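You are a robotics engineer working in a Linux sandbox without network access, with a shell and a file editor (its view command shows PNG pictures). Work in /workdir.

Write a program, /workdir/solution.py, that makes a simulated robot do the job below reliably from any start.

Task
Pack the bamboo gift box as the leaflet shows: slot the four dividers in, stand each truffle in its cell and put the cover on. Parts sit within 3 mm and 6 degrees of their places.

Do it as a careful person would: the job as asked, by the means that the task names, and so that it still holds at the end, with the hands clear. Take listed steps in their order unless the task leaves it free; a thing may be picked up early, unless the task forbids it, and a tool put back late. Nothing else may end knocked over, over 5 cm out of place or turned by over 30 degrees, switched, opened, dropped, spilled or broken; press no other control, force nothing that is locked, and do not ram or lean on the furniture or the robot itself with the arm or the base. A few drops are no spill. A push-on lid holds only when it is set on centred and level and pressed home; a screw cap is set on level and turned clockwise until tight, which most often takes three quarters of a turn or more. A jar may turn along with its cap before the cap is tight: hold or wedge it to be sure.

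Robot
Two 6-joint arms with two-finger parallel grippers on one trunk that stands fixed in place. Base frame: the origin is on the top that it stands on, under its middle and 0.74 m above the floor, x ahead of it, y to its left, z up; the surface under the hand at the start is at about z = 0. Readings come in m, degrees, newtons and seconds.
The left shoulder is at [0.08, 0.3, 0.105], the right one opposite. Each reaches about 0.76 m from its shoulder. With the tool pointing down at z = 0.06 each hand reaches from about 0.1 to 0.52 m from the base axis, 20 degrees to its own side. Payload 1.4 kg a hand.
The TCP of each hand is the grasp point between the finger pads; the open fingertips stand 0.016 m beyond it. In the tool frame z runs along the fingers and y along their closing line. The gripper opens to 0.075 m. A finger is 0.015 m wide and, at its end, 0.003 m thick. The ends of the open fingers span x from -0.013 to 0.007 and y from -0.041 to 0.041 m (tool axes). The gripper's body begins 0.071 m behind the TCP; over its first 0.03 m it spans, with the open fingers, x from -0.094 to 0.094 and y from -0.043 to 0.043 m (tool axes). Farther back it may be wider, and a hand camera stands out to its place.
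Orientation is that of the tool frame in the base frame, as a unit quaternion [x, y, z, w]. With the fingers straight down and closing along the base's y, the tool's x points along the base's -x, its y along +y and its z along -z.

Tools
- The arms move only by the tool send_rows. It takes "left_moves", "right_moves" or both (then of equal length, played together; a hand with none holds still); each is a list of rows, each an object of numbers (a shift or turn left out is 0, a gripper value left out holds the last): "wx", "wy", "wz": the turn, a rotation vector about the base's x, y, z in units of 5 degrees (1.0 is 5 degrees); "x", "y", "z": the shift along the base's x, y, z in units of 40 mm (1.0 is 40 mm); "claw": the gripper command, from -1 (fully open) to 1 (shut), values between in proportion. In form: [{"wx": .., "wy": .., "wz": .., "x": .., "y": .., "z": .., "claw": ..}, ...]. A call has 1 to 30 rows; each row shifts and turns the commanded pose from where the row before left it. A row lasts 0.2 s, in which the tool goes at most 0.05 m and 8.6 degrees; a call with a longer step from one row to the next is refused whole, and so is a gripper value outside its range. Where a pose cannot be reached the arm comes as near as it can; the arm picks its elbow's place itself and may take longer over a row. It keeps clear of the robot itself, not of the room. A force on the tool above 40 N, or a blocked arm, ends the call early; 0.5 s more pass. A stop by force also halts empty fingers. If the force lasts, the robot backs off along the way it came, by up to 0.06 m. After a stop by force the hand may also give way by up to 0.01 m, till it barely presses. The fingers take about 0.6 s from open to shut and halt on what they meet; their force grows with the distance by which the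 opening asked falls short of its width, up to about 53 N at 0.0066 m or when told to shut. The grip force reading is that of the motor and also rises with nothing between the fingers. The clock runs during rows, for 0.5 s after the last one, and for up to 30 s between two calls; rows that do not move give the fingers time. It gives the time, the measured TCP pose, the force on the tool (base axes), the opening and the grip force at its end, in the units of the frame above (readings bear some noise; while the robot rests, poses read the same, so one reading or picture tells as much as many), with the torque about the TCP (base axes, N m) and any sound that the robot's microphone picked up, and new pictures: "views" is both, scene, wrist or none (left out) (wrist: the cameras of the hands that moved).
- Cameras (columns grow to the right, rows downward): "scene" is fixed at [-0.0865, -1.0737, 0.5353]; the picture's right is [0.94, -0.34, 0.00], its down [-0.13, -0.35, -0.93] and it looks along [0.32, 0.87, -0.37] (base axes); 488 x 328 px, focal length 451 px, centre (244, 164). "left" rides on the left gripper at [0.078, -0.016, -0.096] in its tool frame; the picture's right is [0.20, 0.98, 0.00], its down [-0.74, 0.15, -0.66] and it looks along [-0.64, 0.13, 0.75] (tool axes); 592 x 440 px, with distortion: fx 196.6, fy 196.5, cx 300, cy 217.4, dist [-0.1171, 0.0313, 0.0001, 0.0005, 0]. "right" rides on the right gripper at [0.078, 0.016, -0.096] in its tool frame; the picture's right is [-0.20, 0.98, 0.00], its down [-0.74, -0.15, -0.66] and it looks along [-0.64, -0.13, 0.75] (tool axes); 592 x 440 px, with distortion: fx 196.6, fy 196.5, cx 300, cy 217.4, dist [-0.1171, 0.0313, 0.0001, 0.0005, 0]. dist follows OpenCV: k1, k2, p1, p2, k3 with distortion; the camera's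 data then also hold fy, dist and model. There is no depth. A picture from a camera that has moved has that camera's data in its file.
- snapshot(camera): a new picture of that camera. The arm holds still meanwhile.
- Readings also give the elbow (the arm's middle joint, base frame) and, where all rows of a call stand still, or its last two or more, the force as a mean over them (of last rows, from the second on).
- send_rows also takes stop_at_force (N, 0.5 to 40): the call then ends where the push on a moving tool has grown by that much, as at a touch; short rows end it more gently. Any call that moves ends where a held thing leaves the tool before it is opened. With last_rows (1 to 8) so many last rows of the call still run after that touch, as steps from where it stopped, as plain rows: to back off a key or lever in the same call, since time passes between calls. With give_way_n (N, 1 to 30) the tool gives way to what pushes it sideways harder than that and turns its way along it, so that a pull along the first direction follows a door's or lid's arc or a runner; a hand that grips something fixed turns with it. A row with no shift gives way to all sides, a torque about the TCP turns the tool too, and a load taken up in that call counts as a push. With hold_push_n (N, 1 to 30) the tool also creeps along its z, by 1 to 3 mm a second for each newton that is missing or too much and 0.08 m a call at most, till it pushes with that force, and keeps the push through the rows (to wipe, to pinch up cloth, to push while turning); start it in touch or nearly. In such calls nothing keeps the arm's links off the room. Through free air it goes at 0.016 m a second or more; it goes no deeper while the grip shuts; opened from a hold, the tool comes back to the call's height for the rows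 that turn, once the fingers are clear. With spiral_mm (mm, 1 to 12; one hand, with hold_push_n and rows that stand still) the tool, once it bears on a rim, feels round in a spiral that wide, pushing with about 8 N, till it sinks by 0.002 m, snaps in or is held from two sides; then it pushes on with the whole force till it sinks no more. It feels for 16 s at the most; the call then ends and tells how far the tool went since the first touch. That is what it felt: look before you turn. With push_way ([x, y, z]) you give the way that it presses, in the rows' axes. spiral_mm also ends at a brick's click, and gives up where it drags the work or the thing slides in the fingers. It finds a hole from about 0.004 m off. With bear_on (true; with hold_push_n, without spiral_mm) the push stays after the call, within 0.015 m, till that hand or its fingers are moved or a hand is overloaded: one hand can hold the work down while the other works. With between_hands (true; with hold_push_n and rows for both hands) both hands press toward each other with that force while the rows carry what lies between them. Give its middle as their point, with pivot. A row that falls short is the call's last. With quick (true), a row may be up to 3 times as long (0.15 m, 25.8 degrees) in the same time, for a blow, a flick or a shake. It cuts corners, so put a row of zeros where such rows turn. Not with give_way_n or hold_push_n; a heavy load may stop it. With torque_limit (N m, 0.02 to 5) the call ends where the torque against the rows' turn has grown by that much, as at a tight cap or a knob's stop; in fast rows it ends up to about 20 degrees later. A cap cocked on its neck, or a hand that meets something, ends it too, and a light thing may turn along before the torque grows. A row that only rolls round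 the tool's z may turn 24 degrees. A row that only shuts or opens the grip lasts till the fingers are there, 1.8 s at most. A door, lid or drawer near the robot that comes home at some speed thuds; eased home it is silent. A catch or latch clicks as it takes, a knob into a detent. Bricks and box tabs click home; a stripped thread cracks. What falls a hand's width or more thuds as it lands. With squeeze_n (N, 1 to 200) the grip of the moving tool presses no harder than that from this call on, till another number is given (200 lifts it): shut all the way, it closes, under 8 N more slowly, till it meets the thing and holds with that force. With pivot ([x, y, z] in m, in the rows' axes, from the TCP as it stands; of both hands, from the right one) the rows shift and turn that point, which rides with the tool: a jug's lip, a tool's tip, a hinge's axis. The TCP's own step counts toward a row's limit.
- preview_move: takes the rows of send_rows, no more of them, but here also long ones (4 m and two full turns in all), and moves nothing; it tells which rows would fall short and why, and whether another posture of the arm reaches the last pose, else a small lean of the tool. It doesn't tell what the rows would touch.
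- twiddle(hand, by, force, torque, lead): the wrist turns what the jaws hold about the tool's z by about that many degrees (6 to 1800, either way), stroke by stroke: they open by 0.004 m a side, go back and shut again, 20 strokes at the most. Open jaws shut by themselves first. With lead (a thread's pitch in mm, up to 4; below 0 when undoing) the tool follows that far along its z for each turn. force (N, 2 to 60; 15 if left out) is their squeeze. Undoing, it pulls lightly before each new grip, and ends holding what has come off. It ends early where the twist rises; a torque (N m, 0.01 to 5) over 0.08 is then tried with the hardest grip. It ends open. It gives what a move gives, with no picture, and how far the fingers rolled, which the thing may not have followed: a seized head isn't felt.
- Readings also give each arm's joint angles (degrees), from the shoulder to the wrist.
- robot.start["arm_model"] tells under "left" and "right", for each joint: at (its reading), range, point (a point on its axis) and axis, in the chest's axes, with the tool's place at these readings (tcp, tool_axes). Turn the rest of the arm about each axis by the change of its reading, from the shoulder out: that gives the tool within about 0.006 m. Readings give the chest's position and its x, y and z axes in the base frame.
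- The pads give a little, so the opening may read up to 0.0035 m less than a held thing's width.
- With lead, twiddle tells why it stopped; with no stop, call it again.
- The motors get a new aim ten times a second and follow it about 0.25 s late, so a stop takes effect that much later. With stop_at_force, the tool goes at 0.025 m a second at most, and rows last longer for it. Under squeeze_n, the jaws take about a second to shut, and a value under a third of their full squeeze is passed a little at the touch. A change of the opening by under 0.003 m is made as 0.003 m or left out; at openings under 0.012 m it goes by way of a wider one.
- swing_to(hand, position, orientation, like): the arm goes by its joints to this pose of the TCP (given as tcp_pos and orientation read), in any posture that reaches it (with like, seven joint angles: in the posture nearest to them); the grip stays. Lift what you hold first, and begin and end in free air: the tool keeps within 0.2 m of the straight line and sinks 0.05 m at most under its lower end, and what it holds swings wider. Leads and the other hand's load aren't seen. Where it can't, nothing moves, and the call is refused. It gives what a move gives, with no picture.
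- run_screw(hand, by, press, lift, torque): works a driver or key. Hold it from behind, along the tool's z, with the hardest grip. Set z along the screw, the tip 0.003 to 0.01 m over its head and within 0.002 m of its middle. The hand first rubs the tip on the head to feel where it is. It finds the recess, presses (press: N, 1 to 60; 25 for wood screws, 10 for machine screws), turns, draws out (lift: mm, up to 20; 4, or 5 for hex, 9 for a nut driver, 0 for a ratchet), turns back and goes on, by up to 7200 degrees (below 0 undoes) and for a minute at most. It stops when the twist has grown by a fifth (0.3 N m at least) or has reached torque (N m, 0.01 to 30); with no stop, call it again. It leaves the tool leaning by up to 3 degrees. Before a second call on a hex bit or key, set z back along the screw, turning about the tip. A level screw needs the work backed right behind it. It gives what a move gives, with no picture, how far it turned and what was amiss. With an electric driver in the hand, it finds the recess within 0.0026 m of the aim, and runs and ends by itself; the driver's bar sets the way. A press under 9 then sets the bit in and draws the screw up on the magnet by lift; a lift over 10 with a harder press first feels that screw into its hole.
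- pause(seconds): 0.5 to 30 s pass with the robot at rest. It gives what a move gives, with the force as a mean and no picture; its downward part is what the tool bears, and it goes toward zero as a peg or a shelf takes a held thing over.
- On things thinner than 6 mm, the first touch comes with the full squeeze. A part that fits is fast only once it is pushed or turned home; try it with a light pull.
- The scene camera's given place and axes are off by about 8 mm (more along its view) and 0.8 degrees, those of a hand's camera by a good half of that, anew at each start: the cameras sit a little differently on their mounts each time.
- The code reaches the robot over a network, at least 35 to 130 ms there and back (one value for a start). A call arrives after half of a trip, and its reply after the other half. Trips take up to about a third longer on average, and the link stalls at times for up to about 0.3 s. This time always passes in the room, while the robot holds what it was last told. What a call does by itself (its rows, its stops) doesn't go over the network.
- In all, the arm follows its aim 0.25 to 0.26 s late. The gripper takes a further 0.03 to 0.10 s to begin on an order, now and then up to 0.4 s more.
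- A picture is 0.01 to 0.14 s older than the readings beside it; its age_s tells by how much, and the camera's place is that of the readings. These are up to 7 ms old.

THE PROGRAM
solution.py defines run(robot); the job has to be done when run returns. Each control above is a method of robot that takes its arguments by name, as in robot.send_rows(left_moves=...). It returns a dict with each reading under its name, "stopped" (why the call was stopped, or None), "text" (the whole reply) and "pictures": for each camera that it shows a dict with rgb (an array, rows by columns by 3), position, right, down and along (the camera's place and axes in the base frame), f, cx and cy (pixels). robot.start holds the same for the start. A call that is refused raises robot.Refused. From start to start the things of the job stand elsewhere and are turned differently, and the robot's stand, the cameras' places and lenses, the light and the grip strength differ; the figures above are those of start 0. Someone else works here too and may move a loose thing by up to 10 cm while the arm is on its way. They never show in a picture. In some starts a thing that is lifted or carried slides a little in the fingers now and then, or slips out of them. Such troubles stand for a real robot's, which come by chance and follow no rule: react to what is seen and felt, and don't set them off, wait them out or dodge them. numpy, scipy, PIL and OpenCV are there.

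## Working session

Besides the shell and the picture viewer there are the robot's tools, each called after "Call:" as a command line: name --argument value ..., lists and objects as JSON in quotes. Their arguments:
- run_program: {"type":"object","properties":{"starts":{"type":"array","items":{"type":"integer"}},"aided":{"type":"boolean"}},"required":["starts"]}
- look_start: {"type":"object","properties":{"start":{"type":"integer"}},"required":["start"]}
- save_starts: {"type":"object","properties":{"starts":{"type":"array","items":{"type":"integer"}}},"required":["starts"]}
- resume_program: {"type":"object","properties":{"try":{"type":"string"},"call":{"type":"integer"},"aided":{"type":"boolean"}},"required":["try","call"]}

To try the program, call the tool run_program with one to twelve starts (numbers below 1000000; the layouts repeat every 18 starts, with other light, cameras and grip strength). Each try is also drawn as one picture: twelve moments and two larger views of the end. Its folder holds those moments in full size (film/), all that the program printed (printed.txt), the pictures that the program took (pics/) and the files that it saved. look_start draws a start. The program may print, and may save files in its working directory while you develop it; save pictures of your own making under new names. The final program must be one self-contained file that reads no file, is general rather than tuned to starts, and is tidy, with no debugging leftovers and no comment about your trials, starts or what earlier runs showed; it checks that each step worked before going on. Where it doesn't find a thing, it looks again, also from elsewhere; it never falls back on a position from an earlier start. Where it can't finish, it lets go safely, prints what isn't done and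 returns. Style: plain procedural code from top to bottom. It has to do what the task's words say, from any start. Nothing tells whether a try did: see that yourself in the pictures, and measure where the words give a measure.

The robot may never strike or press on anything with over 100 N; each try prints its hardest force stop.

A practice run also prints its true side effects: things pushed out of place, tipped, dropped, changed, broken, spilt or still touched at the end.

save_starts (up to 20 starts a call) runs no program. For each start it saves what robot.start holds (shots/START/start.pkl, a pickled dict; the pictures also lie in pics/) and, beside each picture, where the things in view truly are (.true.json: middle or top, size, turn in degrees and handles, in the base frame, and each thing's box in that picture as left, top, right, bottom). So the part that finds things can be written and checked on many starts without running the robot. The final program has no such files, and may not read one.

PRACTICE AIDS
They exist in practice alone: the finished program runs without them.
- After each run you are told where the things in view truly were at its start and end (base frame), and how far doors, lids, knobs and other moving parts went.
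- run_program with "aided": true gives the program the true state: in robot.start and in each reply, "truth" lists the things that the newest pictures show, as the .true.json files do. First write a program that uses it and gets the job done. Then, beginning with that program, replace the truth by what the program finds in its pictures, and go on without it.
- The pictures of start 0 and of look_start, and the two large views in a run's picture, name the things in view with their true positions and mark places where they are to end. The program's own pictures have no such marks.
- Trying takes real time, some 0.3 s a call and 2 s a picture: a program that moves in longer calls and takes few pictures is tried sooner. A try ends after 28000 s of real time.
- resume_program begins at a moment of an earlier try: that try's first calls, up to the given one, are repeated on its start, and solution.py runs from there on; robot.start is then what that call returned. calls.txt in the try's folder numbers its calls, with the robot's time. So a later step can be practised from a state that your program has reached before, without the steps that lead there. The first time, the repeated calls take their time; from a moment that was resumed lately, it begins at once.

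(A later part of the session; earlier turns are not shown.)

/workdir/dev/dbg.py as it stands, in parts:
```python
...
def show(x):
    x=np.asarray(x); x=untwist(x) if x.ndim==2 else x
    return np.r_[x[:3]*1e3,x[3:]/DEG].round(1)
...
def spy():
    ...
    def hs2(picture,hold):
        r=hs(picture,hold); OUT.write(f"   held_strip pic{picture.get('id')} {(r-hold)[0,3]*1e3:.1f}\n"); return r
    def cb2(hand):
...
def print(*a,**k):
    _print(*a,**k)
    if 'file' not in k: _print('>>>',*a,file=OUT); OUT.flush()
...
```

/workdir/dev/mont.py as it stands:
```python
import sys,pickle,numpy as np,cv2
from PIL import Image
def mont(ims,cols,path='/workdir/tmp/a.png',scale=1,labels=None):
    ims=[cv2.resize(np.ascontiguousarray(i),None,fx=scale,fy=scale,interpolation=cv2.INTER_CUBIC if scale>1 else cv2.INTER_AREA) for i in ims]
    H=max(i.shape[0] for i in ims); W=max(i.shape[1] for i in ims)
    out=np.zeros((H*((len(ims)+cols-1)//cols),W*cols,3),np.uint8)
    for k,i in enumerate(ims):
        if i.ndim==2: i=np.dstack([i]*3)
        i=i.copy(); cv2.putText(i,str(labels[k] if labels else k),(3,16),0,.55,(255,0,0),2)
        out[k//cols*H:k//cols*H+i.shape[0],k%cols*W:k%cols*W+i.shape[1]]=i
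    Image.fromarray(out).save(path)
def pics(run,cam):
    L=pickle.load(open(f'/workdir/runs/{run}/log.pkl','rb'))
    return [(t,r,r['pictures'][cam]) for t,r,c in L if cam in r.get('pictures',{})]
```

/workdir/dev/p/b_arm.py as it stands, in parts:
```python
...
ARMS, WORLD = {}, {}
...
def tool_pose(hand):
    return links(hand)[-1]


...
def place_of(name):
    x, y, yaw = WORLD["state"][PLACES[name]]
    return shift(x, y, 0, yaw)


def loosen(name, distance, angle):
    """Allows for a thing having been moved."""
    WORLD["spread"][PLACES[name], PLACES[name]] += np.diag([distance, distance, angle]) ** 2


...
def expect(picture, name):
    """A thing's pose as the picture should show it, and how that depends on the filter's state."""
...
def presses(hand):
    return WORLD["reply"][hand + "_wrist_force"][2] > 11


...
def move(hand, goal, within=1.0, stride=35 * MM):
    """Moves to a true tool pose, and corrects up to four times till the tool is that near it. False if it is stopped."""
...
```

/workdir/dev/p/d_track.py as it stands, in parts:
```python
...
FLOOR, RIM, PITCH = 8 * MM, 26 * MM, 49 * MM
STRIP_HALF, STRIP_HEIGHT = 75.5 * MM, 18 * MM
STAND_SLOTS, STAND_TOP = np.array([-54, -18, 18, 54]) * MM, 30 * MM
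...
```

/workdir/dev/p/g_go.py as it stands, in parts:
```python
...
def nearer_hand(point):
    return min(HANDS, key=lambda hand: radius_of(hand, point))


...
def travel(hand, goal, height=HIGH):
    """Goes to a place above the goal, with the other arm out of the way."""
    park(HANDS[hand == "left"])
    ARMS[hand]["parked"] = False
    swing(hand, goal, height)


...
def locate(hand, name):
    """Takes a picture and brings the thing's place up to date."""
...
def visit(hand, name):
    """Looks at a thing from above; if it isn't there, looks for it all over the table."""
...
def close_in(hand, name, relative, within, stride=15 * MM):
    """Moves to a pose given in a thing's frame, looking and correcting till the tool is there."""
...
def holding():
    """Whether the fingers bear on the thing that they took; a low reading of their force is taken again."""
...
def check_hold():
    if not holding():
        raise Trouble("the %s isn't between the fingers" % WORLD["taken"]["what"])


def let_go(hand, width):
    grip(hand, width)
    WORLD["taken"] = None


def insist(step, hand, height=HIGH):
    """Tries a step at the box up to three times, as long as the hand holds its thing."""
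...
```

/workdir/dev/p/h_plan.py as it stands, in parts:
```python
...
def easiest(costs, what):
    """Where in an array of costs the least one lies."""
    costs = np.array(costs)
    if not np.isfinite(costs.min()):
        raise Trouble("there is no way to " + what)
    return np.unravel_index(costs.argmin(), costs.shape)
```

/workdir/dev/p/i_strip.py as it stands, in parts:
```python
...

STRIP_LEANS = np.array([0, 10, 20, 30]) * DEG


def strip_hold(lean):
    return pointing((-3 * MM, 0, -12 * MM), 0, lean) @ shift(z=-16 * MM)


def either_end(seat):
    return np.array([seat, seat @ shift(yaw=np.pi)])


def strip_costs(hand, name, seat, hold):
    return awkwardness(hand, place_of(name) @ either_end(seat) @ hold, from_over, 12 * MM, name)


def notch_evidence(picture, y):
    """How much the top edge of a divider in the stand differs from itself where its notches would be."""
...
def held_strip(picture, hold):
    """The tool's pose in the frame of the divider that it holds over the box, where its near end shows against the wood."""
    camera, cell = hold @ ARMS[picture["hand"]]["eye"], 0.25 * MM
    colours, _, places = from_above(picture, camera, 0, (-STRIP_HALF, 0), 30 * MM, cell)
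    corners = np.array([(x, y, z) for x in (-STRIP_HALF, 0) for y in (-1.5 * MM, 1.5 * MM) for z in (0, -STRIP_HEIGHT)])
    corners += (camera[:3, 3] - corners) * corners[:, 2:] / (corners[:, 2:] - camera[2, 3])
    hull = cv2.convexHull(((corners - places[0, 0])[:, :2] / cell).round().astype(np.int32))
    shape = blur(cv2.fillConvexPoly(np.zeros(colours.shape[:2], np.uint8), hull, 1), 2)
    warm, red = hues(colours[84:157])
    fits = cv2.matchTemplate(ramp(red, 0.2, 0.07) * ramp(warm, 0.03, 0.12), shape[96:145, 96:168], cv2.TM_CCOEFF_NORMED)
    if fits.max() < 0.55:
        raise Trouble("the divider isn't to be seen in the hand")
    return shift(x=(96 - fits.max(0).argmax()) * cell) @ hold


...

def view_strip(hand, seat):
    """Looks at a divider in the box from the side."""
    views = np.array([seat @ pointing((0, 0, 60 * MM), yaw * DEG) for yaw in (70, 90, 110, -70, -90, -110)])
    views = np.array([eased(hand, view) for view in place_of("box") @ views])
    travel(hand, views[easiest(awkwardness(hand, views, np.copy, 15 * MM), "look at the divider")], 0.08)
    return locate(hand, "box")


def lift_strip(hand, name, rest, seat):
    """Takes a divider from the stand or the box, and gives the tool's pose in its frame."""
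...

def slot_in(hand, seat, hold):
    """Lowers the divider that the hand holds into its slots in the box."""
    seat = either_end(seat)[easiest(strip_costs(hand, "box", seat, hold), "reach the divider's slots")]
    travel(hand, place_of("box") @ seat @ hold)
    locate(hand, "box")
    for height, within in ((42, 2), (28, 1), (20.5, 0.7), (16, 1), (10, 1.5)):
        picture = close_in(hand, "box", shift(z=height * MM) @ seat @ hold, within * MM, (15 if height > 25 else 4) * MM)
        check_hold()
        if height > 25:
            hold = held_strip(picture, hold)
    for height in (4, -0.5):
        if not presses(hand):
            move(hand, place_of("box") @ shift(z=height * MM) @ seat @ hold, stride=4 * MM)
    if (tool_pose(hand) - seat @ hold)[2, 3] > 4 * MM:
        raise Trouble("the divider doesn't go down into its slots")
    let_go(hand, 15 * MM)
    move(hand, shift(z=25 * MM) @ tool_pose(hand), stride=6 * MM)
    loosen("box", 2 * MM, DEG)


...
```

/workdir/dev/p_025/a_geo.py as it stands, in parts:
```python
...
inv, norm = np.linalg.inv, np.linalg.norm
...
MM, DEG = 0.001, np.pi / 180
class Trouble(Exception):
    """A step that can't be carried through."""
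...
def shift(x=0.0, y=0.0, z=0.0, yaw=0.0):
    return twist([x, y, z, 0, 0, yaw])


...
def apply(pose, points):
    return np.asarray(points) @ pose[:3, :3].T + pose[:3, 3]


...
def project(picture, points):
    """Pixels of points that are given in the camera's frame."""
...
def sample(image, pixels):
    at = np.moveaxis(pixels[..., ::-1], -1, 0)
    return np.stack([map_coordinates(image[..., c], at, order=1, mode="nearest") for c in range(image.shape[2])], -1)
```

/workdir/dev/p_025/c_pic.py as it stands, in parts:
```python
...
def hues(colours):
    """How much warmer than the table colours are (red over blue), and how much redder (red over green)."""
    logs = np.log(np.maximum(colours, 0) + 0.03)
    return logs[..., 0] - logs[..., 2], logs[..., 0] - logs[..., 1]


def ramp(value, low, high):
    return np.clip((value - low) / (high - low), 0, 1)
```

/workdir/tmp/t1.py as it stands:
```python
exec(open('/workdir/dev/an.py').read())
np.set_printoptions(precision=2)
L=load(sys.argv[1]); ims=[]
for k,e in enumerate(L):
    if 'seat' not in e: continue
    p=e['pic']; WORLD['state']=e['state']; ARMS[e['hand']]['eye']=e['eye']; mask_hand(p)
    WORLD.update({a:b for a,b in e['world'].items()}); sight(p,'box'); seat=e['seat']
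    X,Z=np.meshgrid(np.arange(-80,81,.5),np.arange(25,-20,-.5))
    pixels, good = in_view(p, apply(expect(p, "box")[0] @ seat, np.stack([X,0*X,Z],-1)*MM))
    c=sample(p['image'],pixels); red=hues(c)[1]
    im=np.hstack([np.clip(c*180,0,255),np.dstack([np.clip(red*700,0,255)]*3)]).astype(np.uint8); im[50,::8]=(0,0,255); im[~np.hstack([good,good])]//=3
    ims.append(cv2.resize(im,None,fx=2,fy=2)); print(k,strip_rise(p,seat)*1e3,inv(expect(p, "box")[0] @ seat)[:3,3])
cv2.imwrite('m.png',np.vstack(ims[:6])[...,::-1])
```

View /workdir/tmp/m.png

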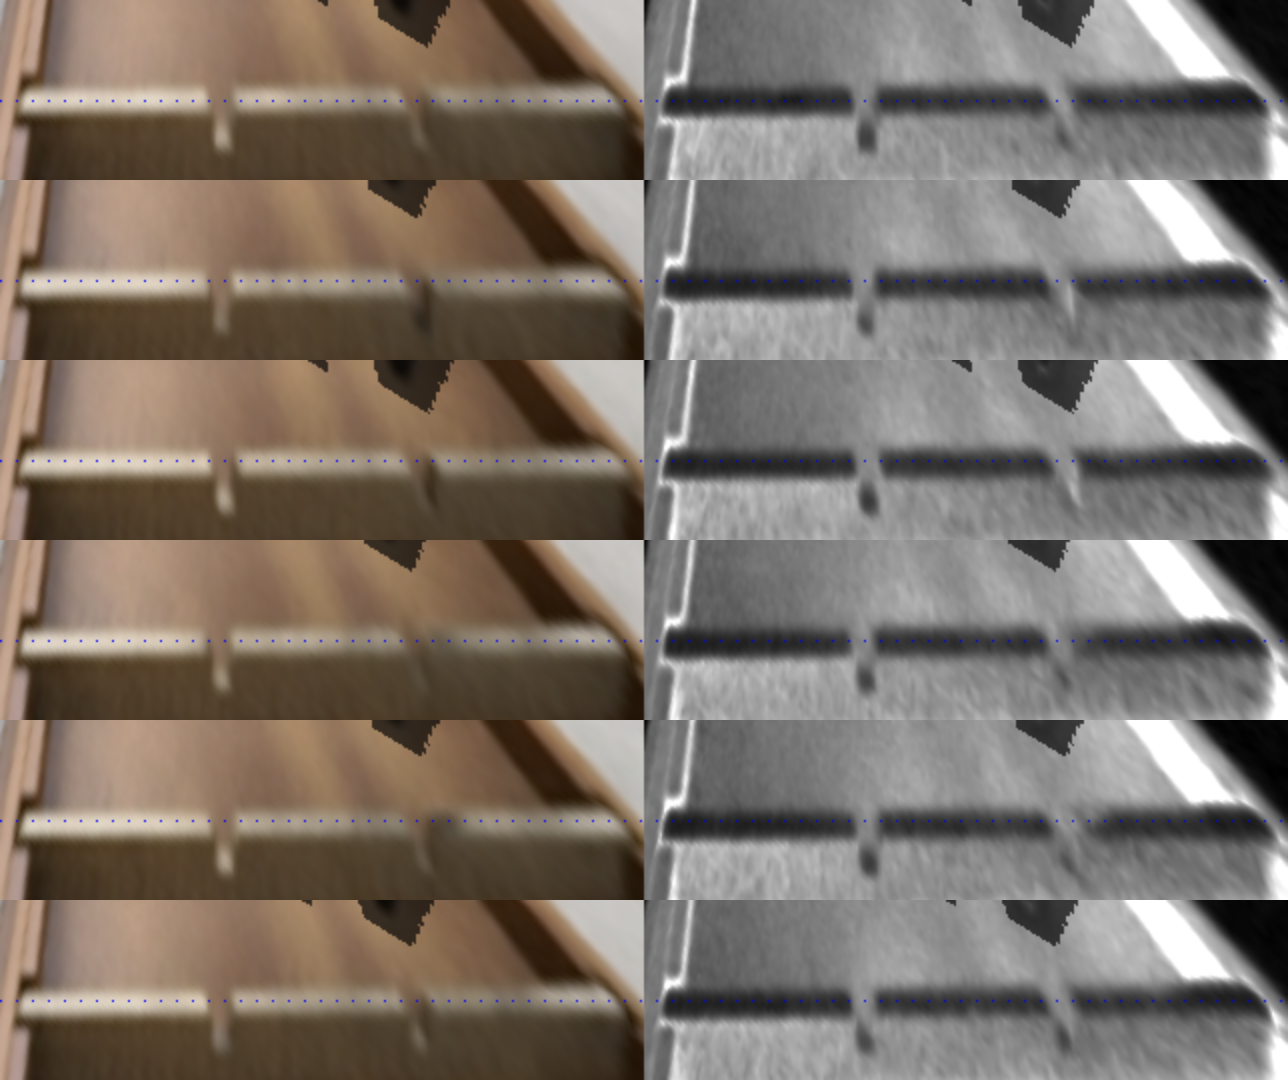

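```bash
cd /workdir/dev; python - <<'EOF'
s=open('p/i_strip.py').read()
a=s.index('    return shift(x=(96 - fits.max(0)'); b=s.index('def view_strip')
s=s[:a]+'''    aside, along_it = (np.unravel_index(fits.argmax(), fits.shape) - np.array([12, 96])) * cell
    return shift(-along_it, -0.5 * aside, 0, 0.35 * aside / STRIP_HALF) @ hold


def strip_rise(picture, seat):
    """How far a divider's pale top edge stands above its seat, toward either end."""
    heights, pose = np.arange(-12, 26, 0.5) * MM, expect(picture, "box")[0] @ seat
    points = [[[((x + step) * MM, 0, z) for step in range(-8, 9, 2)] for z in heights] for x in (-44, 44)]
    wood = ramp(hues(sample(picture["image"], project(picture, apply(pose, points))))[1], 0.05, 0.2).mean(2)
    steps, eye = gaussian_filter1d(wood, 3, order=1, mode="nearest"), inv(pose)[:3, 3]
    if steps.max(1).min() < 0.025:
        raise Trouble("a divider is neither in the stand nor in its slots")
    return heights[steps.argmax(1)] - 1.5 * MM * eye[2] / abs(eye[1])


'''+s[b:]
a=s.index('def slot_in')
s=s[:a]+'''def level_strip(hand, goal):
    """A divider that caught on a wall has turned in the fingers; pressed on the walls beside its slots, it comes level."""
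    move(hand, shift(z=34 * MM) @ goal, stride=6 * MM)
    aside = shift(*12 * MM * goal[:3, 1])
    for height in (34, 24, 20, 17, 15, 13, 11):
        if height > 16 or not presses(hand):
            move(hand, shift(z=height * MM) @ aside @ goal, stride=4 * MM)


def slot_in(hand, seat, hold):
    """Lowers the divider that the hand holds into its slots in the box, jiggling it as its ends enter them."""
    seat = either_end(seat)[easiest(strip_costs(hand, "box", seat, hold), "reach the divider's slots")]
    travel(hand, place_of("box") @ seat @ hold)
    locate(hand, "box")
    hold = held_strip(close_in(hand, "box", seat @ shift(z=36 * MM) @ hold, 1.5 * MM), hold)
    close_in(hand, "box", seat @ shift(z=21 * MM) @ hold, 0.8 * MM, 6 * MM)
    for offset in JIGGLE:
        move(hand, place_of("box") @ seat @ shift(*offset) @ hold, stride=3 * MM)
    check_hold()
    close_in(hand, "box", seat @ shift(z=10 * MM) @ hold, 1.5 * MM, 4 * MM)
    for offset in JIGGLE_HOME:
        if not presses(hand):
            move(hand, place_of("box") @ seat @ shift(*offset) @ hold, stride=3 * MM)
    if (tool_pose(hand) - seat @ hold)[2, 3] > 4 * MM:
        level_strip(hand, place_of("box") @ seat @ hold)
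        raise Trouble("the divider doesn't go down into its slots")
    let_go(hand, 15 * MM)
    move(hand, shift(z=25 * MM) @ tool_pose(hand), stride=6 * MM)
    loosen("box", 2 * MM, DEG)


def put_divider():
    """The first two dividers go in with their notches up, the other two across them."""
    k, hand = WORLD["slotted"], nearer_hand(place_of("stand")[:3, 3])
    seat = shift(yaw=k // 2 * np.pi / 2) @ shift(0, (k % 2 - 0.5) * PITCH, RIM)
    if len(WORLD["waiting"]) + k == len(STAND_SLOTS):
        picture = visit(hand, "stand")
        y = max(WORLD["waiting"], key=lambda y: notch_evidence(picture, y))
        hold = lift_strip(hand, "stand", shift(0, y, STAND_TOP), seat)
        WORLD["waiting"].remove(y)
        try:
            insist(lambda: slot_in(hand, seat, hold), hand)
        except Trouble:
            WORLD["waiting"] += [y] * holding()
            raise
    for allowed in (3.5 * MM, 4.5 * MM, 5.5 * MM):
        rise_now = strip_rise(view_strip(hand, seat), seat).mean()
        if rise_now < allowed:
            WORLD["slotted"] += 1
            return
        hold = lift_strip(hand, "box", shift(z=rise_now) @ seat, seat)
        insist(lambda: slot_in(hand, seat, hold), hand)
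'''
s=s.replace('''STRIP_LEANS = np.array([0, 10, 20, 30]) * DEG
''','''STRIP_LEANS = np.array([0, 10, 20, 30]) * DEG
JIGGLE = np.array([(0, 0, 18), (0.8, 0.5, 17.2), (-0.8, -0.5, 16.5), (1.5, -0.6, 15.8), (-1.5, 0.6, 15.1),
                   (2, 0, 14.4), (-1.5, 0, 13.6), (0.5, -0.8, 12.6), (0, 0.6, 11.4)]) * MM
JIGGLE_HOME = np.array([(0.8, -0.4, 8), (-0.8, 0.4, 6), (0, 0, 3), (0, 0, -0.5)]) * MM
''')
open('p/i_strip.py','w').write(s)
d=open('dbg.py').read().replace('{(r-hold)[0,3]*1e3:.1f}','{show(r@inv(hold))}'); open('dbg.py','w').write(d)
EOF
cd ../tmp; python t1.py 028; python - <<'EOF'
exec(open('/workdir/dev/an.py').read())
# sign check: strip really at +aside in the assumed frame -> corrected hold puts model near end there
hold=strip_hold(0); aside=1.5e-3; al=1e-3
h2=shift(-al,-.5*aside,0,.35*aside/STRIP_HALF)@hold
print(apply(hold@inv(h2),[[-STRIP_HALF,0,0],[0,0,0],[STRIP_HALF,0,0]])*1e3)
EOF
```

```text
61 [0.45 0.95] [-0.05  0.09  0.15]
73 [-0.1 -0.1] [-0.05  0.09  0.15]
94 [-0.04 -0.54] [-0.05  0.09  0.15]
110 [0.38 0.38] [-0.05  0.09  0.15]
134 [-0.1 -0.1] [-0.05  0.09  0.15]
147 [-0.07  0.43] [-0.06  0.09  0.15]
158 [-0.13  0.37] [-0.05  0.08  0.15]
167 [0.39 0.39] [-0.05  0.09  0.15]
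181 [-0.13 -0.13] [-0.05  0.08  0.15]
[[-74.5   1.3   0. ]
 [  1.    0.7   0. ]
 [ 76.5   0.2   0. ]]
```

```bash
cd /workdir/dev; sed -i 's/for allowed in (3.5 \* MM, 4.5 \* MM, 5.5 \* MM):/for allowed in (2.5 * MM, 3.5 * MM, 5 * MM):/' p/i_strip.py; ./mk dbg e8
```

```text
(no output)
```

Call:
run_program --starts '[3]' --aided true

```text
start 3: the program ran to its end; ended at 2101 s after 1742 calls; force stops 0; side effects: cb dark3 broken; picture: runs/029_start3/film.png
truly, at the start (base frame, m): bamboo gift box middle [0.354, -0.019, 0.013], turned -89.0 degrees; notched divider middle [0.231, 0.199, 0.021], turned -98.0 degrees; notched divider middle [0.267, 0.194, 0.021], turned -98.0 degrees; notched divider middle [0.302, 0.189, 0.021], turned -98.0 degrees; notched divider middle [0.338, 0.184, 0.021], turned -98.0 degrees; dark chocolate truffle middle [0.47, -0.234, 0.014], turned 48.0 degrees; dark chocolate truffle middle [0.189, 0.033, 0.014], turned 21.0 degrees; dark chocolate truffle middle [0.328, -0.381, 0.013], turned -160.0 degrees; dark chocolate truffle middle [0.282, -0.313, 0.02], turned 46.0 degrees; white chocolate truffle middle [0.125, 0.029, 0.014], turned -109.0 degrees; white chocolate truffle middle [0.16, -0.295, 0.014], turned 8.0 degrees; white chocolate truffle middle [0.409, -0.409, 0.014], turned 22.0 degrees; white chocolate truffle middle [0.199, -0.142, 0.014], turned 12.0 degrees; pink chocolate truffle middle [0.281, -0.257, 0.02], turned -131.0 degrees; clear box cover middle [0.569, 0.282, 0.03], turned -57.0 degrees; slate board middle [0.333, -0.27, 0.003], turned -90.0 degrees
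truly, at the end (base frame, m): bamboo gift box middle [0.353, -0.015, 0.013], turned -86.0 degrees; notched divider middle [0.352, 0.01, 0.017], turned 4.0 degrees; notched divider middle [0.355, -0.039, 0.017], turned 4.0 degrees; notched divider middle [0.378, -0.013, 0.017], turned -86.0 degrees; notched divider middle [0.329, -0.016, 0.017], turned -86.0 degrees; dark chocolate truffle middle [0.406, -0.06, 0.022], turned -39.0 degrees; dark chocolate truffle middle [0.303, 0.028, 0.022], turned -4.0 degrees; dark chocolate truffle middle [0.31, -0.066, 0.022], turned -13.0 degrees; dark chocolate truffle middle [0.286, -0.313, 0.02], turned 45.0 degrees; white chocolate truffle middle [0.35, 0.033, 0.022], turned 19.0 degrees; white chocolate truffle middle [0.406, -0.007, 0.022], turned 44.0 degrees; white chocolate truffle middle [0.304, -0.017, 0.022], turned 133.0 degrees; white chocolate truffle middle [0.357, -0.063, 0.022], turned -28.0 degrees; pink chocolate truffle middle [0.354, -0.014, 0.022], turned -52.0 degrees; clear box cover middle [0.569, 0.282, 0.03], turned -57.0 degrees; slate board middle [0.333, -0.27, 0.003], turned -90.0 degrees
Starting a step afresh, as the truffle isn't between the fingers
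Starting a step afresh, as a white truffle has moved
Trying again, as the top of a dark truffle isn't to be seen in its cell
Trying again, as the top of a dark truffle isn't to be seen in its cell
Starting a step afresh, as the top of a dark truffle isn't to be seen in its cell
Starting a step afresh, as the truffle isn't between the fingers
Starting a step afresh, as a white truffle has moved
Starting a step afresh, as a white truffle has moved
Starting a step afresh, as a white truffle has moved
Starting a step afresh, as a white truffle isn't where it was
Starting a step afresh, as a white truffle has moved
Starting a step afresh, as a white truffle has moved
Starting a step afresh, as a white truffle has moved
Starting a step afresh, as a white truffle isn't where it was
Starting a step afresh, as a white truffle isn't where it was
Starting a step afresh, as a white truffle has moved
Starting a step afresh, as a white truffle has moved
Starting a step afresh, as a white truffle has moved
Starting a step afresh, as a white truffle has moved
Starting a step afresh, as a white truffle has moved
Giving up, as a step has failed too often
Not done: 0 of the dividers, 2 of the truffles and the cover.
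done 4 7 off calls 1743 pics 587 cpu 323
```

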